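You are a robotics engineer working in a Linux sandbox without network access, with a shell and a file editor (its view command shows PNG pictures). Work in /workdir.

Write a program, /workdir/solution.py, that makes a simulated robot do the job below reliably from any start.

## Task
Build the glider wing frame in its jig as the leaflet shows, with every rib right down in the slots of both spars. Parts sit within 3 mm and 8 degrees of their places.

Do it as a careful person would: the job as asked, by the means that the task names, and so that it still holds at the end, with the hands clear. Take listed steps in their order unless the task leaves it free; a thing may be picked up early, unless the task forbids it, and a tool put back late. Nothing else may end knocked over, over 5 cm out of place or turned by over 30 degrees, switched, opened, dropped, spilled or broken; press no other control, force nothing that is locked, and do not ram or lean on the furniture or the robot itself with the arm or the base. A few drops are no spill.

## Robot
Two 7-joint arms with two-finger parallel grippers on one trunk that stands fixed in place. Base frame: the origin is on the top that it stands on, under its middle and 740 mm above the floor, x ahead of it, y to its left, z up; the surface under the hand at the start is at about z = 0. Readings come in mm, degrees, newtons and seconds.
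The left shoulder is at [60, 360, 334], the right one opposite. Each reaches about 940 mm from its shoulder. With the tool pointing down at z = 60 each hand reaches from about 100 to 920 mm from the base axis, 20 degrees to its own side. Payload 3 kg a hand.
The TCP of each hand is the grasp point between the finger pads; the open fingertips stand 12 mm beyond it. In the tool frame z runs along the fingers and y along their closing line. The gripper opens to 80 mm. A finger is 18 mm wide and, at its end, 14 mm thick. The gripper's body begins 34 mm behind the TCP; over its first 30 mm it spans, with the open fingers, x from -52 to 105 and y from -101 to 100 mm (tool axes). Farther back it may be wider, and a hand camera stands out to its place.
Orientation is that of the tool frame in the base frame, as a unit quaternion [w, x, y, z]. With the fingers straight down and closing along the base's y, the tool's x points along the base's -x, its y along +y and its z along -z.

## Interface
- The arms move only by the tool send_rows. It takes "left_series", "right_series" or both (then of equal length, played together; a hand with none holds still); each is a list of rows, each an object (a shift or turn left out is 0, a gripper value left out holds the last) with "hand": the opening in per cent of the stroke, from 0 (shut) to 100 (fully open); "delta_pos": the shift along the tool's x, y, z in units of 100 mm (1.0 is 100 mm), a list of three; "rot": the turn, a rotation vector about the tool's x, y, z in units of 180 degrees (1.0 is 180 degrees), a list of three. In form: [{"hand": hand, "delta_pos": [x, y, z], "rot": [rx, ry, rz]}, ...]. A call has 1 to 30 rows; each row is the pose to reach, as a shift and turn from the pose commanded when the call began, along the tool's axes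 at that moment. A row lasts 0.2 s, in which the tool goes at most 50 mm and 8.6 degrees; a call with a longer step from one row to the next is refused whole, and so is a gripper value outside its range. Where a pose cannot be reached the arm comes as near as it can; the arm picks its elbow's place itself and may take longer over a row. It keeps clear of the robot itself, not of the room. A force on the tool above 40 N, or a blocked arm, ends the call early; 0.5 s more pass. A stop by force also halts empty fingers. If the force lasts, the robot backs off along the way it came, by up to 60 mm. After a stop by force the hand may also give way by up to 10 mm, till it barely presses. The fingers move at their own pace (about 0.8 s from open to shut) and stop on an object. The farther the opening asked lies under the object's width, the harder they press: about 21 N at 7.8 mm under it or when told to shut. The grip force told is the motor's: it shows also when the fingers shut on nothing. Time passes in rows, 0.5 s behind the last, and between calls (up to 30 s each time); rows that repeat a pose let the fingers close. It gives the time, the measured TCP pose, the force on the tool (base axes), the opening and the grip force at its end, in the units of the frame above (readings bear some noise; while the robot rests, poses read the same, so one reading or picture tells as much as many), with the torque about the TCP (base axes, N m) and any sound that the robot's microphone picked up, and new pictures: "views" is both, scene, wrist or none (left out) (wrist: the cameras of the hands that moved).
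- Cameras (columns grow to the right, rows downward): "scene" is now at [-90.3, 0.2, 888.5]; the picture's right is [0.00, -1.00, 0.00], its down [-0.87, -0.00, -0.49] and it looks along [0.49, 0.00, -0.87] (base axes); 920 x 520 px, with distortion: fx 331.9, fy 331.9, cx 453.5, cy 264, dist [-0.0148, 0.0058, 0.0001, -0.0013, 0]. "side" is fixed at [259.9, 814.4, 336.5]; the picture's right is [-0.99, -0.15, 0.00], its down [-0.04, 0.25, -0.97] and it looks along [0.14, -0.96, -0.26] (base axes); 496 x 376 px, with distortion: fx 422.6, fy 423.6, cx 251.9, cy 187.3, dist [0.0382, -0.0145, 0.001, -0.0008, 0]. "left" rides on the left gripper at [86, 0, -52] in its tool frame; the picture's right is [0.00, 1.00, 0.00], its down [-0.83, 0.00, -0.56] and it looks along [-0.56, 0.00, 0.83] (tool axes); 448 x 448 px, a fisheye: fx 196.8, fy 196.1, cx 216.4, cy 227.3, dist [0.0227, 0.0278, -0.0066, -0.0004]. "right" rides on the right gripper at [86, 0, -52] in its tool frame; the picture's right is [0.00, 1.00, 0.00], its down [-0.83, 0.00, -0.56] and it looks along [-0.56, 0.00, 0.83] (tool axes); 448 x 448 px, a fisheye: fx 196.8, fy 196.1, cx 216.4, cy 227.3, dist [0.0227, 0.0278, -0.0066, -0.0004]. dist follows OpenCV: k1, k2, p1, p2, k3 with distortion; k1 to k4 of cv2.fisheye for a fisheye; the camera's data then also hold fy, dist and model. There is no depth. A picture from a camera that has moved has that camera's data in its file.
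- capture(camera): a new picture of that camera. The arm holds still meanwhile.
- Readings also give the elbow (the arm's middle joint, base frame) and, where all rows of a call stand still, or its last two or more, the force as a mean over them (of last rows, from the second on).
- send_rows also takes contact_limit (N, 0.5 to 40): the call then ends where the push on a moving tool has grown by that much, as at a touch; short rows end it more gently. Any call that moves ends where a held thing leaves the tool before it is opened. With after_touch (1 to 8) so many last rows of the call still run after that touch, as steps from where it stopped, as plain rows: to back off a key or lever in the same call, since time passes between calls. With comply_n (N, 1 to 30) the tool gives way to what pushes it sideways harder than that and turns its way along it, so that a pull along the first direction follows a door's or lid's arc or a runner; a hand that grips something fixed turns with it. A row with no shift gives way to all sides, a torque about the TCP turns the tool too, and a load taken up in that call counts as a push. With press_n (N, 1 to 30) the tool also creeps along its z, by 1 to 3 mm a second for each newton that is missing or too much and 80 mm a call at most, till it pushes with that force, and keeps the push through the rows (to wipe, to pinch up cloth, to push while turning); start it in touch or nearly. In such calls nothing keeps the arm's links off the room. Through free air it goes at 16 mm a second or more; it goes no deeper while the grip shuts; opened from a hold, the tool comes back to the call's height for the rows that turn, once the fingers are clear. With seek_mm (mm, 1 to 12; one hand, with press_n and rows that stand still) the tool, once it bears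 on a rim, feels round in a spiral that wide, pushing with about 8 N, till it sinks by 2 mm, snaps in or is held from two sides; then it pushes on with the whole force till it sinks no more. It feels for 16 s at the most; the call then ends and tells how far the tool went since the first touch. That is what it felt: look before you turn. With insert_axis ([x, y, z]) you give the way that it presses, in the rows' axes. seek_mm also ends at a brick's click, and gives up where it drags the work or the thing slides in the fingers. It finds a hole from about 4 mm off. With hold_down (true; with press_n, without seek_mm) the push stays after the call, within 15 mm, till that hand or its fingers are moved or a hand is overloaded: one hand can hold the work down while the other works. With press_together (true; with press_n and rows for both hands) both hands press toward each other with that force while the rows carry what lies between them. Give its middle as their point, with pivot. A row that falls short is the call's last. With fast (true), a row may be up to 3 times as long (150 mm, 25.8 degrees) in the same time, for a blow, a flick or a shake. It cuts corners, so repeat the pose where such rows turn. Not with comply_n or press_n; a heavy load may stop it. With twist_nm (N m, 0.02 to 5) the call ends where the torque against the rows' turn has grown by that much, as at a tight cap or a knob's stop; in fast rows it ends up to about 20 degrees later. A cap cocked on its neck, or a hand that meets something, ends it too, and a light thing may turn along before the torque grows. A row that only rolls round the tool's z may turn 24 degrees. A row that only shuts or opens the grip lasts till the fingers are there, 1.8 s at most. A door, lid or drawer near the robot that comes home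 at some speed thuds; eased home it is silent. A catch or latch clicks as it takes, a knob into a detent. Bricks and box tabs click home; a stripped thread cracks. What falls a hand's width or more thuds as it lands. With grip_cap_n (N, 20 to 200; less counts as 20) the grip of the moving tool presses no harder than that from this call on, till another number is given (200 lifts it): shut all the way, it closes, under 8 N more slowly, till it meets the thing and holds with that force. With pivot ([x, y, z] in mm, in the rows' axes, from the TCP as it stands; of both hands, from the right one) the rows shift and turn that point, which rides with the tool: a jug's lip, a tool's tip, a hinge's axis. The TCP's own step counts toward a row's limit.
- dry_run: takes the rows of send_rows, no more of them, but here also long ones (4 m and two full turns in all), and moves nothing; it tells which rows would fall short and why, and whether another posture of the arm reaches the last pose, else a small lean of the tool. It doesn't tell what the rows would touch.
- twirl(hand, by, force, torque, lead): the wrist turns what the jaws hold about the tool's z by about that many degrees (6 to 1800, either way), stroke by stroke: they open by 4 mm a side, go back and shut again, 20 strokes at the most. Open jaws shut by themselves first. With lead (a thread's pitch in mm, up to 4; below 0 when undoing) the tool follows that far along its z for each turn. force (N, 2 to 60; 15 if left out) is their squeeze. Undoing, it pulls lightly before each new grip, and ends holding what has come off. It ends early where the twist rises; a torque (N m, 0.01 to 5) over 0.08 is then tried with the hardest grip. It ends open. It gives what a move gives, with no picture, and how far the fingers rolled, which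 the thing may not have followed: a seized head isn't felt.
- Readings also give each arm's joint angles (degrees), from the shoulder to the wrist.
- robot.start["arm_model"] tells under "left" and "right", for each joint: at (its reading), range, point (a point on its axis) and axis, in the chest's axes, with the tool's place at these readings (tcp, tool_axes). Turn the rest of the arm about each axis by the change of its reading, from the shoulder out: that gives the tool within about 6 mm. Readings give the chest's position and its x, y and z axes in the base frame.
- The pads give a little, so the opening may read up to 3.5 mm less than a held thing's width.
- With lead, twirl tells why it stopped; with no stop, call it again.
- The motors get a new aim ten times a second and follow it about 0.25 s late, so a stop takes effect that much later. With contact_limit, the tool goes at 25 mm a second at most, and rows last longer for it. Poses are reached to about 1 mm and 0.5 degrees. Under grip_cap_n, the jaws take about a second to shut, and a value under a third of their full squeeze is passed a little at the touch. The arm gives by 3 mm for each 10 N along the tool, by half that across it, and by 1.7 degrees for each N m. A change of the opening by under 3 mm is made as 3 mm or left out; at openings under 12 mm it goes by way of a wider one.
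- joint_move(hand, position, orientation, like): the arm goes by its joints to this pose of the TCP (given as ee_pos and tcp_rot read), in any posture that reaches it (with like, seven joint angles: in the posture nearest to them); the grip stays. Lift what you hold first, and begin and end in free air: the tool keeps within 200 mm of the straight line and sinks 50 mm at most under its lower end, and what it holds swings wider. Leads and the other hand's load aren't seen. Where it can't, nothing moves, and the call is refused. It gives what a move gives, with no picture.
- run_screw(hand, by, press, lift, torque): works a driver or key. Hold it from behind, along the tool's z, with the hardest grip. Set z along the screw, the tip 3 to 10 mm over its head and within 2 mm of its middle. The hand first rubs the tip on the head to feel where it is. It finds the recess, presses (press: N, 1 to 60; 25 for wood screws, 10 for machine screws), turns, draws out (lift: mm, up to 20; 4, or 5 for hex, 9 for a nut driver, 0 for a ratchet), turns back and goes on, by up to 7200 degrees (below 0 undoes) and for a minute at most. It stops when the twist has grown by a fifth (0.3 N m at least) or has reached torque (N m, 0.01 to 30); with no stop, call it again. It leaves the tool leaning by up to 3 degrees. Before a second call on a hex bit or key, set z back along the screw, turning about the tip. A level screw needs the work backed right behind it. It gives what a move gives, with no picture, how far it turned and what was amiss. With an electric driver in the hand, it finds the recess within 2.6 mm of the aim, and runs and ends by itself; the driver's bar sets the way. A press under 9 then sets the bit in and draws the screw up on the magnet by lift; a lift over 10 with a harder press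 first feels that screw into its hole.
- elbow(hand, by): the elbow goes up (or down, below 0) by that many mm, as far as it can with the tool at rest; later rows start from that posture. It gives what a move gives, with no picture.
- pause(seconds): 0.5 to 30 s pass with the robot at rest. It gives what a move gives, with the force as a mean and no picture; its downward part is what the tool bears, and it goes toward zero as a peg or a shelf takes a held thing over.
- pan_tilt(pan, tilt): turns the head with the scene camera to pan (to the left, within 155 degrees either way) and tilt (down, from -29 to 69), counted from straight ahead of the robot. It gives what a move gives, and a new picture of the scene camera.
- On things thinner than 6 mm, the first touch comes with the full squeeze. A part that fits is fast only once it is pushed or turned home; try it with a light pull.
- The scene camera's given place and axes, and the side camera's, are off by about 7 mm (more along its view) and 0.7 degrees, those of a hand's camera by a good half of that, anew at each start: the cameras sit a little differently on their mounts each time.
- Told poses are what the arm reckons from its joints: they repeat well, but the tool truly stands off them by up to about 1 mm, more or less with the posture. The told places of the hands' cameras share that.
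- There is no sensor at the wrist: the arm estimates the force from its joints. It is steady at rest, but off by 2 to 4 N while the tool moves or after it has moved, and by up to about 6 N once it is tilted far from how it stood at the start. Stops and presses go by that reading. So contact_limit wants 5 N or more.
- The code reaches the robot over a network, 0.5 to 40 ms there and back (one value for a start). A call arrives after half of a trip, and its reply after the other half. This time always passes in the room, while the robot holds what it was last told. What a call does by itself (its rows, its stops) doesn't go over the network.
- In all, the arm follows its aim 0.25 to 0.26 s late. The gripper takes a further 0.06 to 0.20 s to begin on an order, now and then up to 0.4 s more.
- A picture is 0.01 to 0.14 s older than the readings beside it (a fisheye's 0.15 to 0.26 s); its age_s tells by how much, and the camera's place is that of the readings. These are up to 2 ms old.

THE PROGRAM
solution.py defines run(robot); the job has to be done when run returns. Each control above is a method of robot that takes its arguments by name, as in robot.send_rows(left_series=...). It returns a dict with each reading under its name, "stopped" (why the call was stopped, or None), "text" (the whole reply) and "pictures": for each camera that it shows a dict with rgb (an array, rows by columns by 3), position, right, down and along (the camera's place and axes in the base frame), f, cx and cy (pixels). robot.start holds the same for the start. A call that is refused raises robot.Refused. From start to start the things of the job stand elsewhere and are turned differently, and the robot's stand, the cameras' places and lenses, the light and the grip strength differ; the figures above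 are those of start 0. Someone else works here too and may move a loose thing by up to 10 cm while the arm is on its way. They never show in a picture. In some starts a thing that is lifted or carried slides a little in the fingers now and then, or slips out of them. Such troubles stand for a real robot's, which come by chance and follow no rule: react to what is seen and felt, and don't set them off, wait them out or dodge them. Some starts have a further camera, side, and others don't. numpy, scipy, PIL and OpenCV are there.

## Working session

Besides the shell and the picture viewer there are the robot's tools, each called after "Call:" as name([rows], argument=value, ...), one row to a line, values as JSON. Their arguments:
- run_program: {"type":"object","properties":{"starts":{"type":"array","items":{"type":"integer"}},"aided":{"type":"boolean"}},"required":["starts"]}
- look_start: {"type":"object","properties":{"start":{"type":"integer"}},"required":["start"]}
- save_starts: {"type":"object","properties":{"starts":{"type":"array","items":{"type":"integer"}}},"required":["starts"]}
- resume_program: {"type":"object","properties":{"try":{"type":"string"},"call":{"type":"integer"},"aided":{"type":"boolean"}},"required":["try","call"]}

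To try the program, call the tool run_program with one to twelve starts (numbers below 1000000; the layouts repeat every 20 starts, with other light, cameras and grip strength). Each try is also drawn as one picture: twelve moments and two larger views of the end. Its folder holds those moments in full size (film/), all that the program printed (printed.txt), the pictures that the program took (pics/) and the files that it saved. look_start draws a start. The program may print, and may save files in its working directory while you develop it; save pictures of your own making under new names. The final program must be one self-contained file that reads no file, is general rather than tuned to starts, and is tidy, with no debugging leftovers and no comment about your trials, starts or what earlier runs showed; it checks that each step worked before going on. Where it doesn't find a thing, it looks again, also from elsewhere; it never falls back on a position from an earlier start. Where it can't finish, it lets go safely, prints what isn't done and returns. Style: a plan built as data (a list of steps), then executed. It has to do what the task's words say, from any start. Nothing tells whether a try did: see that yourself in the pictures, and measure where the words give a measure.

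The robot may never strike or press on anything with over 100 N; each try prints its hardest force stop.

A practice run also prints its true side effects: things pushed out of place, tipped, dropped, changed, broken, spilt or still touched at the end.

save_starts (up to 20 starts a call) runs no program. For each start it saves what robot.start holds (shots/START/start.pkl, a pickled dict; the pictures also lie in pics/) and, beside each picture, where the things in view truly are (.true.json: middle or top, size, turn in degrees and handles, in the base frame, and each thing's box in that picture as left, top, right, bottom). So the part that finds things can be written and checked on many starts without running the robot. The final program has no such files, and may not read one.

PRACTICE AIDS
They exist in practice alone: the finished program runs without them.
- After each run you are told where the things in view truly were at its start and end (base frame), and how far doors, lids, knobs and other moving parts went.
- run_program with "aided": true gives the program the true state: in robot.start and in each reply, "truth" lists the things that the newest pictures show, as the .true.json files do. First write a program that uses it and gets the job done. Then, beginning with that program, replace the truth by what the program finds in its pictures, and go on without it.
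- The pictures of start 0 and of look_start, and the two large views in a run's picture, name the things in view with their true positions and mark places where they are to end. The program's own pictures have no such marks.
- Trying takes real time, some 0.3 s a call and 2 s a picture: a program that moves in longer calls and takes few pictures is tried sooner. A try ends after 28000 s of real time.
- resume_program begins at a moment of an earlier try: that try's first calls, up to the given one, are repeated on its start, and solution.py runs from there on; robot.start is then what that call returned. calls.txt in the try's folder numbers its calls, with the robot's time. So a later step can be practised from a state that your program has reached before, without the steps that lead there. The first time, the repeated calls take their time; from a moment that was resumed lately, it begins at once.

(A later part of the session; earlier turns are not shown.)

Call:
run_program(starts=[16,42,44,45,47,48], aided=true)

```text
start 16: the program ran to its end; ended at 1726 s after 1092 calls; force stops 4, the hardest at 40 N; side effects: none; picture: runs/080_start16/film.png
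truly, at the start (base frame, mm): main spar middle [521.0, -55.0, 20.0], turned -90.0 degrees; rear spar middle [485.0, -55.0, 17.0], turned -90.0 degrees; wing rib middle [367.0, 290.0, 22.0], turned -90.0 degrees; wing rib middle [375.0, 245.0, 24.0], turned -90.0 degrees; wing rib middle [371.0, 200.0, 23.0], turned -90.0 degrees; wing rib middle [371.0, -310.0, 23.0], turned -90.0 degrees; wing rib middle [367.0, -355.0, 22.0], turned -90.0 degrees; wing rib middle [375.0, -400.0, 24.0], turned -90.0 degrees; carbon tube middle [449.0, -55.0, 14.0], turned -90.0 degrees; servo saddle middle [446.0, -261.0, 20.0], turned 1.0 degrees; leaflet middle [647.0, -55.0, 133.0], turned -90.0 degrees; balsa carton middle [500.0, 420.0, 30.0], turned 0.0 degrees; film carton middle [500.0, -530.0, 30.0], turned 180.0 degrees
truly, at the end (base frame, mm): main spar middle [255.0, -55.0, 19.0], turned -90.0 degrees; rear spar middle [317.0, -55.0, 16.0], turned -90.0 degrees; wing rib middle [287.0, -205.0, 23.0], turned -90.0 degrees; wing rib middle [295.0, -85.0, 25.0], turned -90.0 degrees; wing rib middle [291.0, -145.0, 24.0], turned -90.0 degrees; wing rib middle [291.0, 35.0, 24.0], turned -90.0 degrees; wing rib middle [287.0, 95.0, 23.0], turned -90.0 degrees; wing rib middle [295.0, -25.0, 25.0], turned -90.0 degrees; carbon tube middle [277.0, -55.0, 32.0], turned -90.0 degrees; servo saddle middle [318.0, -54.0, 29.0], turned 90.0 degrees; film carton middle [500.0, -530.0, 30.0], turned 180.0 degrees; balsa carton middle [500.0, 420.0, 30.0], turned 0.0 degrees; leaflet middle [647.0, -55.0, 133.0], turned -90.0 degrees; clip-in motor middle [525.0, 666.0, 35.0], turned -90.0 degrees
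main spar into the jig: the main spar has slipped out of the fingers
left white rib into both spars: the white rib has slipped out of the fingers
left white rib into both spars: the fingers have missed the white rib
left white rib into both spars: the fingers have missed the white rib
left white rib into both spars: the fingers meet something at the white rib
left white rib into both spars: the fingers meet something at the white rib
The wing frame is built.

start 42: the program ran to its end; ended at 1032 s after 768 calls; force stops 0; side effects: none; picture: runs/080_start42/film.png
truly, at the start (base frame, mm): main spar middle [521.0, -105.0, 20.0], turned -90.0 degrees; rear spar middle [485.0, -105.0, 17.0], turned -90.0 degrees; wing rib middle [367.0, 240.0, 22.0], turned -90.0 degrees; wing rib middle [375.0, 195.0, 24.0], turned -90.0 degrees; wing rib middle [371.0, 150.0, 23.0], turned -90.0 degrees; wing rib middle [371.0, -360.0, 23.0], turned -90.0 degrees; wing rib middle [367.0, -405.0, 22.0], turned -90.0 degrees; wing rib middle [375.0, -450.0, 24.0], turned -90.0 degrees; carbon tube middle [449.0, -105.0, 14.0], turned -90.0 degrees; servo saddle middle [582.0, -460.0, 20.0], turned -132.0 degrees; leaflet middle [644.0, -97.0, 133.0], turned -91.0 degrees; balsa carton middle [500.0, 370.0, 30.0], turned 0.0 degrees; film carton middle [500.0, -580.0, 30.0], turned 180.0 degrees
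truly, at the end (base frame, mm): main spar middle [255.0, -105.0, 19.0], turned -90.0 degrees; rear spar middle [317.0, -105.0, 16.0], turned -90.0 degrees; wing rib middle [287.0, -255.0, 23.0], turned -90.0 degrees; wing rib middle [295.0, -135.0, 25.0], turned -90.0 degrees; wing rib middle [291.0, -195.0, 24.0], turned -90.0 degrees; wing rib middle [291.0, -15.0, 24.0], turned -90.0 degrees; wing rib middle [287.0, 45.0, 23.0], turned -90.0 degrees; wing rib middle [295.0, -75.0, 25.0], turned -90.0 degrees; carbon tube middle [277.0, -105.0, 32.0], turned -90.0 degrees; servo saddle middle [318.0, -105.0, 29.0], turned -90.0 degrees; film carton middle [500.0, -580.0, 30.0], turned 180.0 degrees; balsa carton middle [500.0, 370.0, 30.0], turned 0.0 degrees; leaflet middle [644.0, -97.0, 133.0], turned -91.0 degrees; clip-in motor middle [524.0, 616.0, 35.0], turned -90.0 degrees
The wing frame is built.

start 44: the program ran to its end; ended at 1501 s after 1113 calls; force stops 0; side effects: none; picture: runs/080_start44/film.png
truly, at the start (base frame, mm): main spar middle [521.0, -55.0, 20.0], turned -90.0 degrees; rear spar middle [485.0, -55.0, 17.0], turned -90.0 degrees; wing rib middle [367.0, 290.0, 22.0], turned -90.0 degrees; wing rib middle [375.0, 245.0, 24.0], turned -90.0 degrees; wing rib middle [371.0, 200.0, 23.0], turned -90.0 degrees; wing rib middle [371.0, -310.0, 23.0], turned -90.0 degrees; wing rib middle [367.0, -355.0, 22.0], turned -90.0 degrees; wing rib middle [375.0, -400.0, 24.0], turned -90.0 degrees; carbon tube middle [449.0, -55.0, 14.0], turned -90.0 degrees; servo saddle middle [674.0, -320.0, 20.0], turned 94.0 degrees; leaflet middle [645.0, -64.0, 133.0], turned -88.0 degrees; balsa carton middle [500.0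, 420.0, 30.0], turned 0.0 degrees
truly, at the end (base frame, mm): main spar middle [256.0, -55.0, 19.0], turned -90.0 degrees; rear spar middle [317.0, -55.0, 16.0], turned -90.0 degrees; wing rib middle [287.0, -205.0, 23.0], turned -90.0 degrees; wing rib middle [295.0, -85.0, 25.0], turned -90.0 degrees; wing rib middle [291.0, -145.0, 24.0], turned -90.0 degrees; wing rib middle [291.0, 35.0, 24.0], turned -90.0 degrees; wing rib middle [287.0, 95.0, 23.0], turned -90.0 degrees; wing rib middle [295.0, -25.0, 25.0], turned -90.0 degrees; carbon tube middle [277.0, -55.0, 32.0], turned -90.0 degrees; servo saddle middle [317.0, -54.0, 29.0], turned 90.0 degrees; film carton middle [500.0, -530.0, 30.0], turned -180.0 degrees; balsa carton middle [500.0, 420.0, 30.0], turned 0.0 degrees; leaflet middle [645.0, -64.0, 133.0], turned -88.0 degrees; clip-in motor middle [524.0, 666.0, 35.0], turned -90.0 degrees
left white rib into both spars: the white rib stands 3.9 mm high at the main spar and 2.6 mm at the rear one
left white rib into both spars: the white rib stands 3.9 mm high at the main spar and 2.4 mm at the rear one
left white rib into both spars: the white rib stands 3.8 mm high at the main spar and 2.4 mm at the rear one
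The wing frame is built.

start 45: the program ran to its end; ended at 1046 s after 787 calls; force stops 1, the hardest at 40 N; side effects: none; picture: runs/080_start45/film.png
truly, at the start (base frame, mm): main spar middle [521.0, -55.0, 20.0], turned -90.0 degrees; rear spar middle [485.0, -55.0, 17.0], turned -90.0 degrees; wing rib middle [367.0, 290.0, 22.0], turned -90.0 degrees; wing rib middle [375.0, 245.0, 24.0], turned -90.0 degrees; wing rib middle [371.0, 200.0, 23.0], turned -90.0 degrees; wing rib middle [371.0, -310.0, 23.0], turned -90.0 degrees; wing rib middle [367.0, -355.0, 22.0], turned -90.0 degrees; wing rib middle [375.0, -400.0, 24.0], turned -90.0 degrees; carbon tube middle [449.0, -55.0, 14.0], turned -90.0 degrees; servo saddle middle [674.0, -343.0, 20.0], turned -62.0 degrees; balsa carton middle [500.0, 420.0, 30.0], turned 0.0 degrees; leaflet middle [642.0, -67.0, 133.0], turned -89.0 degrees; film carton middle [500.0, -530.0, 30.0], turned -180.0 degrees
truly, at the end (base frame, mm): main spar middle [255.0, -55.0, 19.0], turned -90.0 degrees; rear spar middle [317.0, -55.0, 16.0], turned -90.0 degrees; wing rib middle [287.0, -204.0, 23.0], turned -90.0 degrees; wing rib middle [295.0, -85.0, 25.0], turned -90.0 degrees; wing rib middle [291.0, -144.0, 24.0], turned -90.0 degrees; wing rib middle [291.0, 36.0, 24.0], turned -90.0 degrees; wing rib middle [287.0, 96.0, 23.0], turned -90.0 degrees; wing rib middle [295.0, -24.0, 25.0], turned -90.0 degrees; carbon tube middle [277.0, -54.0, 32.0], turned -90.0 degrees; servo saddle middle [318.0, -55.0, 29.0], turned -90.0 degrees; film carton middle [500.0, -530.0, 30.0], turned -180.0 degrees; balsa carton middle [500.0, 420.0, 30.0], turned 0.0 degrees; leaflet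 middle [642.0, -67.0, 133.0], turned -89.0 degrees; clip-in motor middle [524.0, 666.0, 35.0], turned -90.0 degrees
The wing frame is built.

start 47: the program ran to its end; ended at 1050 s after 784 calls; force stops 0; side effects: none; picture: runs/080_start47/film.png
truly, at the start (base frame, mm): main spar middle [521.0, -55.0, 20.0], turned -90.0 degrees; rear spar middle [485.0, -55.0, 17.0], turned -90.0 degrees; wing rib middle [367.0, 290.0, 22.0], turned -90.0 degrees; wing rib middle [375.0, 245.0, 24.0], turned -90.0 degrees; wing rib middle [371.0, 200.0, 23.0], turned -90.0 degrees; wing rib middle [371.0, -310.0, 23.0], turned -90.0 degrees; wing rib middle [367.0, -355.0, 22.0], turned -90.0 degrees; wing rib middle [375.0, -400.0, 24.0], turned -90.0 degrees; carbon tube middle [449.0, -55.0, 14.0], turned -90.0 degrees; servo saddle middle [548.0, -330.0, 20.0], turned 124.0 degrees; leaflet middle [639.0, -59.0, 133.0], turned -89.0 degrees; balsa carton middle [500.0, 420.0, 30.0], turned 0.0 degrees; film carton middle [500.0, -530.0, 30.0], turned -180.0 degrees
truly, at the end (base frame, mm): main spar middle [255.0, -55.0, 19.0], turned -90.0 degrees; rear spar middle [317.0, -55.0, 16.0], turned -90.0 degrees; wing rib middle [287.0, -205.0, 23.0], turned -90.0 degrees; wing rib middle [295.0, -85.0, 25.0], turned -90.0 degrees; wing rib middle [291.0, -145.0, 24.0], turned -90.0 degrees; wing rib middle [291.0, 36.0, 24.0], turned -90.0 degrees; wing rib middle [287.0, 96.0, 23.0], turned -90.0 degrees; wing rib middle [295.0, -24.0, 25.0], turned -90.0 degrees; carbon tube middle [277.0, -55.0, 32.0], turned -90.0 degrees; servo saddle middle [318.0, -55.0, 29.0], turned -90.0 degrees; film carton middle [500.0, -530.0,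 30.0], turned -180.0 degrees; balsa carton middle [500.0, 420.0, 30.0], turned 0.0 degrees; leaflet middle [639.0, -59.0, 133.0], turned -89.0 degrees; clip-in motor middle [524.0, 666.0, 35.0], turned -90.0 degrees
The wing frame is built.

start 48: the program ran to its end; ended at 1207 s after 896 calls; force stops 0; side effects: none; picture: runs/080_start48/film.png
truly, at the start (base frame, mm): main spar middle [521.0, -105.0, 20.0], turned -90.0 degrees; rear spar middle [485.0, -105.0, 17.0], turned -90.0 degrees; wing rib middle [367.0, 240.0, 22.0], turned -90.0 degrees; wing rib middle [375.0, 195.0, 24.0], turned -90.0 degrees; wing rib middle [371.0, 150.0, 23.0], turned -90.0 degrees; wing rib middle [371.0, -360.0, 23.0], turned -90.0 degrees; wing rib middle [367.0, -405.0, 22.0], turned -90.0 degrees; wing rib middle [375.0, -450.0, 24.0], turned -90.0 degrees; carbon tube middle [449.0, -105.0, 14.0], turned -90.0 degrees; servo saddle middle [624.0, -374.0, 20.0], turned -41.0 degrees; balsa carton middle [500.0, 370.0, 30.0], turned 0.0 degrees; leaflet middle [637.0, -94.0, 133.0], turned -91.0 degrees; film carton middle [500.0, -580.0, 30.0], turned -180.0 degrees
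truly, at the end (base frame, mm): main spar middle [255.0, -105.0, 19.0], turned -90.0 degrees; rear spar middle [317.0, -105.0, 16.0], turned -90.0 degrees; wing rib middle [287.0, -255.0, 23.0], turned -90.0 degrees; wing rib middle [295.0, -135.0, 25.0], turned -90.0 degrees; wing rib middle [291.0, -195.0, 24.0], turned -90.0 degrees; wing rib middle [291.0, -15.0, 24.0], turned -90.0 degrees; wing rib middle [287.0, 45.0, 23.0], turned -90.0 degrees; wing rib middle [295.0, -75.0, 25.0], turned -90.0 degrees; carbon tube middle [277.0, -105.0, 32.0], turned -90.0 degrees; servo saddle middle [317.0, -104.0, 29.0], turned -90.0 degrees; film carton middle [500.0, -580.0, 30.0], turned -180.0 degrees; balsa carton middle [500.0, 370.0, 30.0], turned 0.0 degrees; leaflet middle [637.0, -94.0, 133.0], turned -91.0 degrees; clip-in motor middle [524.0, 616.0, 35.0], turned -90.0 degrees
left white rib into both spars: the white rib stands 3.3 mm high at the main spar and 2.1 mm at the rear one
The wing frame is built.
```

```bash
cd /workdir && for s in 44 48; do echo == $s; grep -E "bias" runs/080_start$s/log.txt | cut -c1-120; grep -vE "refine|lines|stock|grasp|leaflet " runs/080_start$s/log.txt | cut -c1-175 | sed -n '/STEP left white/,/STEP right blue/p' | head -52; done
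```

```text
== 44
  23.1   bias [ 0.   0.  -0.9] mount [ 87.3   1.  -52.3][-34.1   0.   90.1]
  38.4   bias [ 0.   0.  -0.9] mount [ 89.3  -0.1 -55.1][-33.9  -0.3  89.9]
  60.9   bias [ 0.   0.  -0.1] mount [ 87.7  -1.2 -51.8][-34.1   0.1  89.9]
  75.3   bias [-0.07  0.21 -0.1 ] mount [ 83.   -4.6 -51.8][-34.4  -0.2  90.3]
 461.1 STEP left white rib into both spars call 336 cpu 33
 484.8   took white rib gap 5.6 slip [-0.2   0.    0.07  0.    0.1   0.  ] call 349
 499.7     press 271,47 -> -2.0 | 11.3/-1 8.0/-2 5.7/-2 2.5/-1 -0.4/-3 -1.4/2 -1.6/11 -1.9/16 -2.0/21 -1.7/-2 | xy [0.82 0.24]
 500.8   level [ 3.8  0.  28. ][ 0.  13.9  0. ]
 503.1   home [257.1  46.4  37.5][ 0.   7.9 -0.2] gap 5.6 call 365
 505.1   home [256.9  34.4  37.5][-0.1  7.9 -0.1] gap 5.6 call 367
 516.2     press 257,34 -> 5.2 | 19.6/1 17.7/5 16.6/10 15.0/14 13.5/17 11.2/18 9.1/18 7.5/16 5.2/17 5.5/4 | xy [ 0.21 -0.11]
 525.3    !! moved main spar [255.0, -55.0, 19.0] -90.0 -> [256.0, -55.0, 19.0] -90.0 6
 529.2    !! moved main spar [256.0, -55.0, 19.0] -90.0 -> [256.0, -56.0, 19.0] -90.0 12
 533.2     press 319,40 -> 3.0 | 11.8/-1 10.3/2 9.5/8 6.9/8 5.0/11 3.9/13 3.5/14 3.0/17 5.7/4 | xy [3.34 0.22]
 534.3    !! moved wing rib [295.0, -85.0, 24.0] -90.0 -> [295.0, -85.0, 27.0] -90.0 2
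 543.4    !! moved main spar [256.0, -56.0, 19.0] -90.0 -> [256.0, -55.0, 19.0] -90.0 6
 543.4     press 252,40 -> 5.1 | 6.1/1 5.7/9 5.4/13 5.1/21 7.1/1 | xy [0.64 0.22]
 551.2    !! moved main spar [256.0, -55.0, 19.0] -90.0 -> [256.0, -55.0, 19.0] -90.0 12
 555.4     press 319,40 -> 2.9 | 6.8/3 5.4/6 3.4/7 3.1/14 2.9/20 5.2/-2 | xy [2.04 0.22]
 566.9    !! moved main spar [256.0, -55.0, 19.0] -90.0 -> [256.0, -55.0, 19.0] -90.0 6
 566.9     press 252,40 -> 4.1 | 5.8/-0 5.3/7 5.1/15 4.4/20 4.1/28 5.9/-0 | xy [0.94 0.42]
 580.4     press 319,40 -> 2.5 | 4.8/3 3.0/6 2.8/14 2.7/21 2.6/26 2.5/28 4.8/-1 | xy [0.84 0.12]
 595.0     press 252,40 -> 3.9 | 5.0/3 4.6/10 4.4/17 4.2/22 4.1/30 4.0/32 3.9/34 5.8/0 | xy [0.14 0.12]
 608.6     press 319,40 -> 2.6 | 4.1/4 3.0/7 2.8/14 2.7/21 2.6/28 2.6/32 4.5/-1 | xy [0.34 0.22]
 610.4 TROUBLE the white rib stands 3.9 mm high at the main spar and 2.6 mm at the rear one
 617.7 STEP left white rib into both spars call 454 cpu 40
 635.7     press 319,40 -> 3.0 | 12.2/0 8.9/1 6.2/0 4.3/3 3.7/6 3.6/7 3.0/9 4.6/1 | xy [0.64 0.22]
 647.0     press 252,40 -> 4.1 | 6.9/2 4.7/4 4.4/10 4.2/17 4.1/20 6.2/-1 | xy [0.14 0.52]
 657.4     press 319,40 -> 2.8 | 4.6/3 3.2/7 2.8/12 2.8/20 4.4/1 | xy [1.04 0.02]
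 669.2     press 252,40 -> 4.0 | 4.8/3 4.4/10 4.3/14 4.2/22 4.0/29 5.4/-1 | xy [0.54 0.62]
 682.6     press 319,40 -> 2.5 | 4.7/2 3.4/7 2.9/12 2.7/19 2.6/26 2.5/29 4.1/2 | xy [1.24 0.32]
 697.2     press 252,40 -> 3.9 | 4.7/2 4.4/8 4.2/15 4.3/22 4.1/29 4.0/32 3.9/34 5.9/-1 | xy [0.64 0.32]
 712.2     press 319,40 -> 2.4 | 4.2/3 3.1/7 2.8/13 2.6/20 2.6/28 2.5/30 2.4/34 4.3/-1 | xy [0.74 0.72]
 714.0 TROUBLE the white rib stands 3.9 mm high at the main spar and 2.4 mm at the rear one
 721.0 STEP left white rib into both spars call 532 cpu 43
 742.1     press 319,40 -> 3.0 | 12.3/-1 8.9/-2 6.7/-1 4.4/1 4.0/4 3.4/6 3.0/8 4.4/-1 | xy [1.04 0.12]
 753.5     press 252,40 -> 4.0 | 5.9/2 4.6/5 4.3/14 4.1/18 4.0/20 5.4/1 | xy [0.34 0.32]
 765.4     press 319,40 -> 2.5 | 4.6/2 3.6/6 2.7/13 2.6/17 2.5/22 4.3/0 | xy [1.14 0.62]
 778.5     press 252,40 -> 3.8 | 4.7/2 4.4/9 4.2/16 4.0/23 3.9/26 3.8/30 5.2/1 | xy [0.94 0.22]
 792.2     press 319,40 -> 2.5 | 4.1/2 2.9/8 2.7/13 2.6/20 2.5/28 2.5/29 4.3/-1 | xy [0.64 0.62]
 805.5     press 252,40 -> 3.8 | 4.4/5 4.1/10 3.9/17 4.0/24 3.9/32 3.8/35 5.3/-2 | xy [0.74 0.52]
 820.4     press 319,40 -> 2.4 | 4.1/3 3.0/6 2.8/13 2.7/20 2.5/27 2.5/32 2.4/33 4.5/-0 | xy [0.44 0.62]
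 822.3 TROUBLE the white rib stands 3.8 mm high at the main spar and 2.4 mm at the rear one
 829.1 STEP left white rib into both spars call 611 cpu 47
 847.8     press 319,40 -> 3.0 | 13.5/-1 10.4/-0 7.1/0 4.8/1 3.5/5 3.0/8 5.2/0 | xy [ 0.04 -0.38]
 860.6     press 252,40 -> 3.6 | 7.1/-1 4.5/1 4.1/10 3.9/14 3.7/20 3.6/24 5.2/-0 | xy [0.44 0.22]
 872.4     press 319,40 -> 2.4 | 4.2/2 3.2/6 2.7/13 2.5/18 2.4/20 4.0/1 | xy [1.64 0.22]
 885.6     press 252,40 -> 3.7 | 4.6/2 4.3/7 4.0/15 3.9/21 3.7/26 3.7/28 5.8/1 | xy [0.54 0.22]
 897.8     press 319,40 -> 2.6 | 3.7/3 2.9/9 2.8/14 2.7/21 2.6/28 4.3/2 | xy [0.94 0.32]
 913.7     press 252,40 -> 0.1 | 4.8/0 4.3/9 4.1/13 3.9/20 3.8/28 0.2/21 0.1/30 0.1/35 1.7/-1 | xy [-0.06  0.12]
 927.3     press 319,40 -> 0.3 | 2.5/1 0.6/4 0.5/12 0.4/19 0.3/26 0.3/33 1.9/-1 | xy [0.04 0.52]
 929.2 STEP right blue rib into both spars call 685 cpu 47
== 48
  21.6   bias [ 0.   0.  -0.2] mount [ 87.5  -0.5 -52.2][-34.2   0.   90. ]
  35.7   bias [ 0.   0.  -0.2] mount [ 84.    0.3 -49.3][-33.9   0.2  90. ]
  59.5   bias [ 0.   0.  -0.3] mount [ 85.8  -1.5 -51.6][-34.3  -0.   89.9]
  77.1   bias [-0.17  0.04 -0.3 ] mount [ 80.1   1.  -47.4][-34.   -0.1  90.6]
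 472.3 STEP left white rib into both spars call 344 cpu 33
 495.3   took white rib gap 5.8 slip [-0.26  0.   -0.09  0.    0.18  0.  ] call 357
 509.4     press 271,-3 -> -0.5 | 10.3/-0 7.6/-1 4.6/-1 1.8/0 -0.3/2 -0.4/10 -0.5/19 -0.2/-1 | xy [0.86 0.28]
 510.5   level [ 3.7 -0.  29.6][-0.  13.8 -0. ]
 512.7   home [255.6  -3.   38.9][ 0.1  7.8 -0.4] gap 5.8 call 371
 514.8   home [255.6 -15.3  38.7][ 0.1  7.8 -0.3] gap 5.8 call 373
 524.5     press 256,-15 -> 5.6 | 19.1/0 18.0/5 16.5/9 15.1/12 12.0/14 9.6/14 6.6/13 5.6/14 5.8/1 | xy [0.26 0.04]
 538.8     press 319,-10 -> 3.1 | 12.0/-1 9.5/1 8.0/3 5.8/6 4.1/9 3.1/11 5.0/0 | xy [ 2.55 -0.17]
 550.0     press 252,-10 -> 4.0 | 5.8/0 5.2/6 4.5/11 4.1/19 4.0/21 6.2/-2 | xy [0.65 0.08]
 561.9     press 319,-10 -> 2.3 | 4.7/4 3.0/8 2.5/12 2.3/20 2.3/22 4.6/1 | xy [1.15 0.53]
 573.7     press 252,-10 -> 3.6 | 4.8/-0 4.3/7 4.0/15 3.8/20 3.6/28 6.1/-2 | xy [0.55 0.58]
 587.3     press 319,-10 -> 2.1 | 4.4/3 2.8/7 2.5/11 2.3/19 2.1/26 2.1/28 3.9/-1 | xy [1.05 0.03]
 599.0     press 252,-10 -> 3.3 | 4.2/3 3.9/8 3.7/16 3.5/24 3.3/32 5.2/-1 | xy [0.85 0.38]
 612.5     press 319,-10 -> 2.1 | 4.1/2 2.6/7 2.5/13 2.4/20 2.2/27 2.1/32 4.4/-2 | xy [0.55 0.33]
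 614.4 TROUBLE the white rib stands 3.3 mm high at the main spar and 2.1 mm at the rear one
 619.9 STEP left white rib into both spars call 456 cpu 40
 638.5     press 319,-10 -> 3.0 | 12.5/-1 9.6/-1 6.3/-1 4.4/2 3.8/5 3.0/8 5.1/-1 | xy [0.85 0.13]
 649.8     press 252,-10 -> 3.7 | 6.7/0 4.2/3 3.8/11 3.7/19 3.7/21 5.1/-2 | xy [0.15 0.18]
 660.1     press 319,-10 -> 1.9 | 4.2/4 3.2/7 2.1/13 1.9/22 3.7/2 | xy [1.25 0.33]
 672.0     press 252,-10 -> 3.5 | 4.2/0 3.8/7 3.9/12 3.7/21 3.5/29 5.2/-2 | xy [ 0.55 -0.02]
 685.6     press 319,-10 -> 2.3 | 3.6/4 2.7/10 2.6/14 2.4/23 2.3/28 2.3/30 4.1/-1 | xy [0.35 0.83]
 700.1     press 252,-10 -> -0.5 | 4.1/3 3.8/10 3.6/15 3.5/24 -0.4/20 -0.5/28 -0.5/33 1.4/-3 | xy [0.15 0.58]
 713.5     press 319,-10 -> -0.1 | 2.1/-1 0.2/6 0.1/12 -0.1/20 -0.1/28 -0.1/34 1.1/-1 | xy [-0.35 -0.17]
 715.3 STEP right blue rib into both spars call 527 cpu 40
```

```bash
cd /workdir && grep -vE "refine|lines|stock|grasp|leaflet |press |home" runs/080_start16/log.txt | cut -c1-230 | sed -n '/STEP left white/,/STEP right blue/p' | head -70; grep "##" runs/080_start{16,45}/log.txt | cut -c1-200
```

```text
 523.2 STEP left white rib into both spars call 367 cpu 47
 545.7   took white rib gap 5.4 slip [-0.01  0.   -0.08  0.   -0.28  0.  ] call 380
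 547.1    !! moved wing rib [370.0, -310.0, 67.0] -90.0 -> [379.0, -334.0, 13.0] 94.0 106
 547.1    ## call 381 stopped in row 5 (right hand): the held thing left the tool; the commanded pose is now the measured one ['stopped in row 5 (right hand): the held thing left the tool; the commanded pose is now the measured on
 547.1 TROUBLE the white rib has slipped out of the fingers
 550.3 STEP left white rib into both spars call 383 cpu 51
 558.1     make_out v [37, 38] [(0.7, [380.0, -334.0, 13.0], 106), (0.7, [380.0, -334.0, 13.0], 106), (0.41, [380.0, -331.0, 22.0], 50), (0.32, [380.0, -327.0, 23.0], 16), (0.31, [371.0, -332.0, 11.0], 103), (0.3, [371.0, -333.0, 
 572.3     make_out v [37, 38, 39, 40] [(0.68, [379.0, -334.0, 13.0], 106), (0.39, [380.0, -332.0, 21.0], 56), (0.35, [370.0, -333.0, 24.0], 54), (0.34, [379.0, -329.0, 12.0], 150), (0.32, [370.0, -332.0, 13.0], 108), (0.32, [380.
 572.3   LOCATE white rib near [ 371. -310.   23.] (array([ 379.3, -333.6,   13.1]), '[ 344.  -318.3   18.1][106.    1.7  -2.2]', 'true', ([379.0, -334.0, 13.0], 94.0, 106)) call 392
 572.3     improvise [ 379. -334.   13.] ('right', '[ 379.4 -333.5   14.8][ -6.   -1.7 177.8] open 51 w 27.4 held [36.   1.6 13.7][ 90.   0. 180.]')
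 592.8    ## call 396 stopped in row 7 (right hand): the force on the tool changed by as much as was asked; the commanded pose now lies on the row's line, as far along as the tool got []
 598.9    !! moved wing rib [379.0, -334.0, 13.0] 94.0 -> [378.0, -338.0, 13.0] 91.0 105
 600.8 TROUBLE the fingers have missed the white rib
 611.1 STEP left white rib into both spars call 403 cpu 73
 618.2     make_out v [41, 42] [(0.66, [379.0, -337.0, 13.0], 106), (0.61, [379.0, -337.0, 13.0], 106), (0.44, [379.0, -335.0, 22.0], 57), (0.27, [462.0, -497.0, 51.0], 60), (0.26, [504.0, -498.0, 50.0], 60), (0.2, [459.0, -492.0,
 631.5     make_out v [41, 42, 43, 44] [(0.66, [379.0, -337.0, 13.0], 106), (0.64, [379.0, -337.0, 13.0], 106), (0.42, [379.0, -336.0, 21.0], 59), (0.37, [380.0, -331.0, 24.0], 23), (0.31, [379.0, -328.0, 14.0], 169), (0.29, [380.
 631.5   LOCATE white rib near [ 379. -334.   13.] (array([ 378.6, -337.1,   13.1]), '[ 344.4 -319.4   18.3][106.1   1.9  -6.1]', 'true', ([378.0, -338.0, 13.0], 91.0, 105)) call 412
 631.5     improvise [ 379. -337.   13.] ('left', '[ 346.7 -334.4   14.3][ 1.1  1.9 -6.1] open 53 w 28.9 held [ 4.   0.3 14.5][-90.   0.   0.]')
 662.9 TROUBLE the fingers have missed the white rib
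 670.4 STEP left white rib into both spars call 423 cpu 94
 679.1     make_out v [45, 46] [(0.66, [378.0, -337.0, 13.0], 106), (0.42, [379.0, -335.0, 21.0], 57), (0.38, [380.0, -332.0, 24.0], 25), (0.34, [370.0, -337.0, 25.0], 58), (0.32, [379.0, -328.0, 14.0], 170), (0.29, [379.0, -326.0
 693.0     make_out v [45, 46, 47, 48] [(0.66, [378.0, -337.0, 13.0], 106), (0.41, [379.0, -335.0, 21.0], 57), (0.38, [379.0, -332.0, 24.0], 24), (0.34, [370.0, -336.0, 24.0], 58), (0.31, [379.0, -328.0, 14.0], 170), (0.29, [379.0
 693.0   LOCATE white rib near [ 379. -337.   13.] (array([ 378.4, -337. ,   13.1]), '[ 344.2 -319.5   18.3][105.9   1.9  -6. ]', 'true', ([378.0, -338.0, 13.0], 91.0, 105)) call 434
 693.0     improvise [ 378. -337.   13.] ('left', '[ 315.  -330.5   20.8][ 0.9  1.9 -6. ] open 51 w 27.4 held [-28.    5.5  13.7][-90.   0.   0.]')
 714.1    ## call 438 stopped in row 5 (left hand): the force on the tool changed by as much as was asked; the commanded pose now lies on the row's line, as far along as the tool got []
 714.1 TROUBLE the fingers meet something at the white rib
 721.9 STEP left white rib into both spars call 442 cpu 115
 730.3     make_out v [49, 50] [(0.68, [378.0, -337.0, 13.0], 106), (0.4, [379.0, -336.0, 21.0], 61), (0.37, [379.0, -332.0, 24.0], 24), (0.31, [379.0, -328.0, 14.0], 169), (0.31, [370.0, -335.0, 23.0], 58), (0.3, [380.0, -326.0, 
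 743.3     make_out v [49, 50, 51, 52] [(0.67, [378.0, -337.0, 13.0], 106), (0.41, [379.0, -336.0, 20.0], 61), (0.36, [379.0, -332.0, 24.0], 25), (0.32, [379.0, -328.0, 14.0], 169), (0.31, [369.0, -336.0, 24.0], 59), (0.29, [379.0
 743.3   LOCATE white rib near [ 378. -337.   13.] (array([ 378.2, -336.9,   13.1]), '[ 344.  -319.3   18.2][106.    1.8  -6. ]', 'true', ([378.0, -338.0, 13.0], 91.0, 105)) call 451
 743.3     improvise [ 381. -312.   13.] ('right', '[ 397.1 -312.7   20. ][ -6.   -1.8 174. ] open 34 w 24.2 held [52.   6.9 12.1][ 90.   0. 180.]')
 766.4    !! moved wing rib [378.0, -338.0, 13.0] 91.0 -> [378.0, -338.0, 14.0] 114.0 95
 767.4    ## call 459 stopped in row 3 (right hand): the force on the tool passed its limit at 40 N (the readings are from after the stop); the commanded pose is now the measured one []
 768.1    !! moved wing rib [378.0, -338.0, 14.0] 114.0 -> [378.0, -337.0, 13.0] 96.0 101
 769.6    !! moved wing rib [378.0, -337.0, 13.0] 96.0 -> [378.0, -334.0, 14.0] 178.0 90
 769.6    ## call 461 stopped in row 5 (right hand): the force on the tool passed its limit at 40 N (the readings are from after the stop); the commanded pose is now the measured one []
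 770.9    !! moved wing rib [378.0, -334.0, 14.0] 178.0 -> [378.0, -335.0, 13.0] 90.0 108
 770.9   DRAGGED to [ 379. -326.   13.] [ 382.4 -299.1   32. ][ 0. -0. -6.] call 462
 779.2     make_out v [53, 54] [(0.69, [378.0, -334.0, 13.0], 107), (0.63, [378.0, -334.0, 13.0], 107), (0.37, [378.0, -333.0, 22.0], 54), (0.24, [502.0, -479.0, 54.0], 114), (0.22, [498.0, -481.0, 53.0], 130), (0.16, [496.0, -484
 791.9     make_out v [53, 54, 55, 56] [(0.66, [378.0, -334.0, 13.0], 108), (0.36, [378.0, -333.0, 21.0], 59), (0.34, [546.0, -494.0, 58.0], 54), (0.27, [379.0, -326.0, 14.0], 168), (0.25, [545.0, -493.0, 49.0], 125), (0.2, [462.0
 791.9   LOCATE white rib near [ 379. -326.   13.] (array([ 377.8, -334.4,   13.3]), '[ 343.6 -317.    19. ][107.5   2.1  -5.8]', 'true', ([378.0, -335.0, 13.0], 90.0, 108)) call 471
 791.9     improvise [ 378. -334.   13.] None
 791.9     improvise [ 380. -310.   13.] ('right', '[ 396.5 -309.6   15.2][ -7.5  -2.1 174.2] open 34 w 24.2 held [52.   1.9 12.1][ 90.   0. 180.]')
 815.5    !! moved wing rib [378.0, -335.0, 13.0] 90.0 -> [378.0, -336.0, 14.0] 180.0 90
 817.7    !! moved wing rib [378.0, -336.0, 14.0] 180.0 -> [378.0, -336.0, 13.0] 98.0 101
 819.0    !! moved wing rib [378.0, -336.0, 13.0] 98.0 -> [375.0, -336.0, 15.0] 174.0 90
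 819.0    ## call 482 stopped in row 4 (right hand): the force on the tool passed its limit at 40 N (the readings are from after the stop); the commanded pose is now the measured one []
 820.3    !! moved wing rib [375.0, -336.0, 15.0] 174.0 -> [375.0, -337.0, 13.0] 91.0 106
 820.3   DRAGGED to [ 379. -328.   13.] [ 381.9 -296.7   32.6][ 0.  -0.  84.2] call 483
 827.7     make_out v [57, 58] [(0.7, [375.0, -336.0, 13.0], 106), (0.7, [375.0, -336.0, 13.0], 106), (0.44, [376.0, -335.0, 21.0], 55), (0.35, [377.0, -330.0, 22.0], 22), (0.34, [367.0, -333.0, 24.0], 47), (0.3, [376.0, -328.0, 1
 841.0     make_out v [57, 58, 59, 60] [(0.68, [375.0, -336.0, 13.0], 106), (0.67, [375.0, -336.0, 13.0], 106), (0.41, [376.0, -335.0, 21.0], 56), (0.33, [376.0, -330.0, 23.0], 24), (0.32, [367.0, -334.0, 23.0], 56), (0.31, [376.0
 841.0   LOCATE white rib near [ 379. -328.   13.] (array([ 375. , -336.4,   13.1]), '[ 340.9 -318.7   18.4][105.9   2.   -6.2]', 'true', ([375.0, -337.0, 13.0], 91.0, 106)) call 492
 841.0     improvise [ 375. -336.   13.] ('right', '[ 405.2 -337.3   21.2][ -0.9  13.  173.5] open 45 w 21.0 held [65.8  8.2 10.5][  90.    0. -165.]')
 861.3    ## call 496 stopped in row 6 (right hand): the force on the tool changed by as much as was asked; the commanded pose now lies on the row's line, as far along as the tool got []
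 863.1    ## call 497 stopped in row 5 (right hand): the force on the tool changed by as much as was asked; the commanded pose now lies on the row's line, as far along as the tool got []
 864.8    ## call 498 stopped in row 4 (right hand): the force on the tool changed by as much as was asked; the commanded pose now lies on the row's line, as far along as the tool got []
 866.5    ## call 499 stopped in row 5 (right hand): the force on the tool changed by as much as was asked; the commanded pose now lies on the row's line, as far along as the tool got []
 868.2    ## call 500 stopped in row 5 (right hand): the force on the tool changed by as much as was asked; the commanded pose now lies on the row's line, as far along as the tool got []
 868.2 TROUBLE the fingers meet something at the white rib
 887.8 STEP left white rib into both spars call 512 cpu 178
 897.8     make_out v [61, 62] [(0.67, [375.0, -336.0, 13.0], 106), (0.65, [375.0, -336.0, 13.0], 106), (0.39, [376.0, -335.0, 22.0], 55), (0.35, [377.0, -331.0, 22.0], 20), (0.32, [366.0, -334.0, 23.0], 56), (0.32, [376.0, -327.0
 910.9     make_out v [61, 62, 63, 64] [(0.67, [375.0, -336.0, 13.0], 106), (0.64, [375.0, -336.0, 13.0], 106), (0.42, [376.0, -335.0, 21.0], 56), (0.37, [377.0, -331.0, 24.0], 24), (0.32, [367.0, -335.0, 24.0], 57), (0.31, [376.0
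 910.9   LOCATE white rib near [ 375. -336.   13.] (array([ 375. , -336.4,   12.9]), '[ 340.9 -318.7   18.1][105.8   2.   -6.2]', 'true', ([375.0, -337.0, 13.0], 91.0, 106)) call 523
 910.9     improvise [ 375. -336.   13.] None
 910.9     improvise [ 315. -330.   13.] ('left', '[ 283.5 -327.1   15.4][ 5.8  2.  -6.2] open 53 w 28.9 held [ 4.   1.5 14.5][-90.   0.   0.]')
 934.8    !! moved wing rib [375.0, -337.0, 13.0] 91.0 -> [375.0, -337.0, 14.0] 114.0 96
 936.1    !! moved wing rib [375.0, -337.0, 14.0] 114.0 -> [375.0, -338.0, 15.0] 180.0 90
 938.4    !! moved wing rib [375.0, -338.0, 15.0] 180.0 -> [375.0, -337.0, 13.0] 96.0 102
 941.3    !! moved wing rib [375.0, -337.0, 13.0] 96.0 -> [359.0, -337.0, 14.0] 99.0 100
 941.3    ## call 534 stopped in row 12 (right hand): the force on the tool changed by as much as was asked; the commanded pose now lies on the row's line, as far along as the tool got []
runs/080_start16/log.txt: 159.3    ## call 103 stopped in row 9 (left hand): the held thing left the tool; the commanded pose is now the measured one ['stopped in row 9 (left hand): the held thing lef
runs/080_start16/log.txt: 547.1    ## call 381 stopped in row 5 (right hand): the held thing left the tool; the commanded pose is now the measured one ['stopped in row 5 (right hand): the held thing l
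runs/080_start16/log.txt: 592.8    ## call 396 stopped in row 7 (right hand): the force on the tool changed by as much as was asked; the commanded pose now lies on the row's line, as far along as the 
runs/080_start16/log.txt: 714.1    ## call 438 stopped in row 5 (left hand): the force on the tool changed by as much as was asked; the commanded pose now lies on the row's line, as far along as the t
runs/080_start16/log.txt: 767.4    ## call 459 stopped in row 3 (right hand): the force on the tool passed its limit at 40 N (the readings are from after the stop); the commanded pose is now the measu
runs/080_start16/log.txt: 769.6    ## call 461 stopped in row 5 (right hand): the force on the tool passed its limit at 40 N (the readings are from after the stop); the commanded pose is now the measu
runs/080_start16/log.txt: 819.0    ## call 482 stopped in row 4 (right hand): the force on the tool passed its limit at 40 N (the readings are from after the stop); the commanded pose is now the measu
runs/080_start16/log.txt: 861.3    ## call 496 stopped in row 6 (right hand): the force on the tool changed by as much as was asked; the commanded pose now lies on the row's line, as far along as the 
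runs/080_start16/log.txt: 863.1    ## call 497 stopped in row 5 (right hand): the force on the tool changed by as much as was asked; the commanded pose now lies on the row's line, as far along as the 
runs/080_start16/log.txt: 864.8    ## call 498 stopped in row 4 (right hand): the force on the tool changed by as much as was asked; the commanded pose now lies on the row's line, as far along as the 
runs/080_start16/log.txt: 866.5    ## call 499 stopped in row 5 (right hand): the force on the tool changed by as much as was asked; the commanded pose now lies on the row's line, as far along as the 
runs/080_start16/log.txt: 868.2    ## call 500 stopped in row 5 (right hand): the force on the tool changed by as much as was asked; the commanded pose now lies on the row's line, as far along as the 
runs/080_start16/log.txt: 941.3    ## call 534 stopped in row 12 (right hand): the force on the tool changed by as much as was asked; the commanded pose now lies on the row's line, as far along as the
runs/080_start16/log.txt:1623.0    ## call 1020 stopped in row 4 (left hand): the force on the tool passed its limit at 40 N (the readings are from after the stop); the commanded pose is now the measu
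runs/080_start45/log.txt: 832.0    ## call 630 stopped in row 3 (left hand): the force on the tool passed its limit at 40 N (the readings are from after the stop); the commanded pose is now the measur
```

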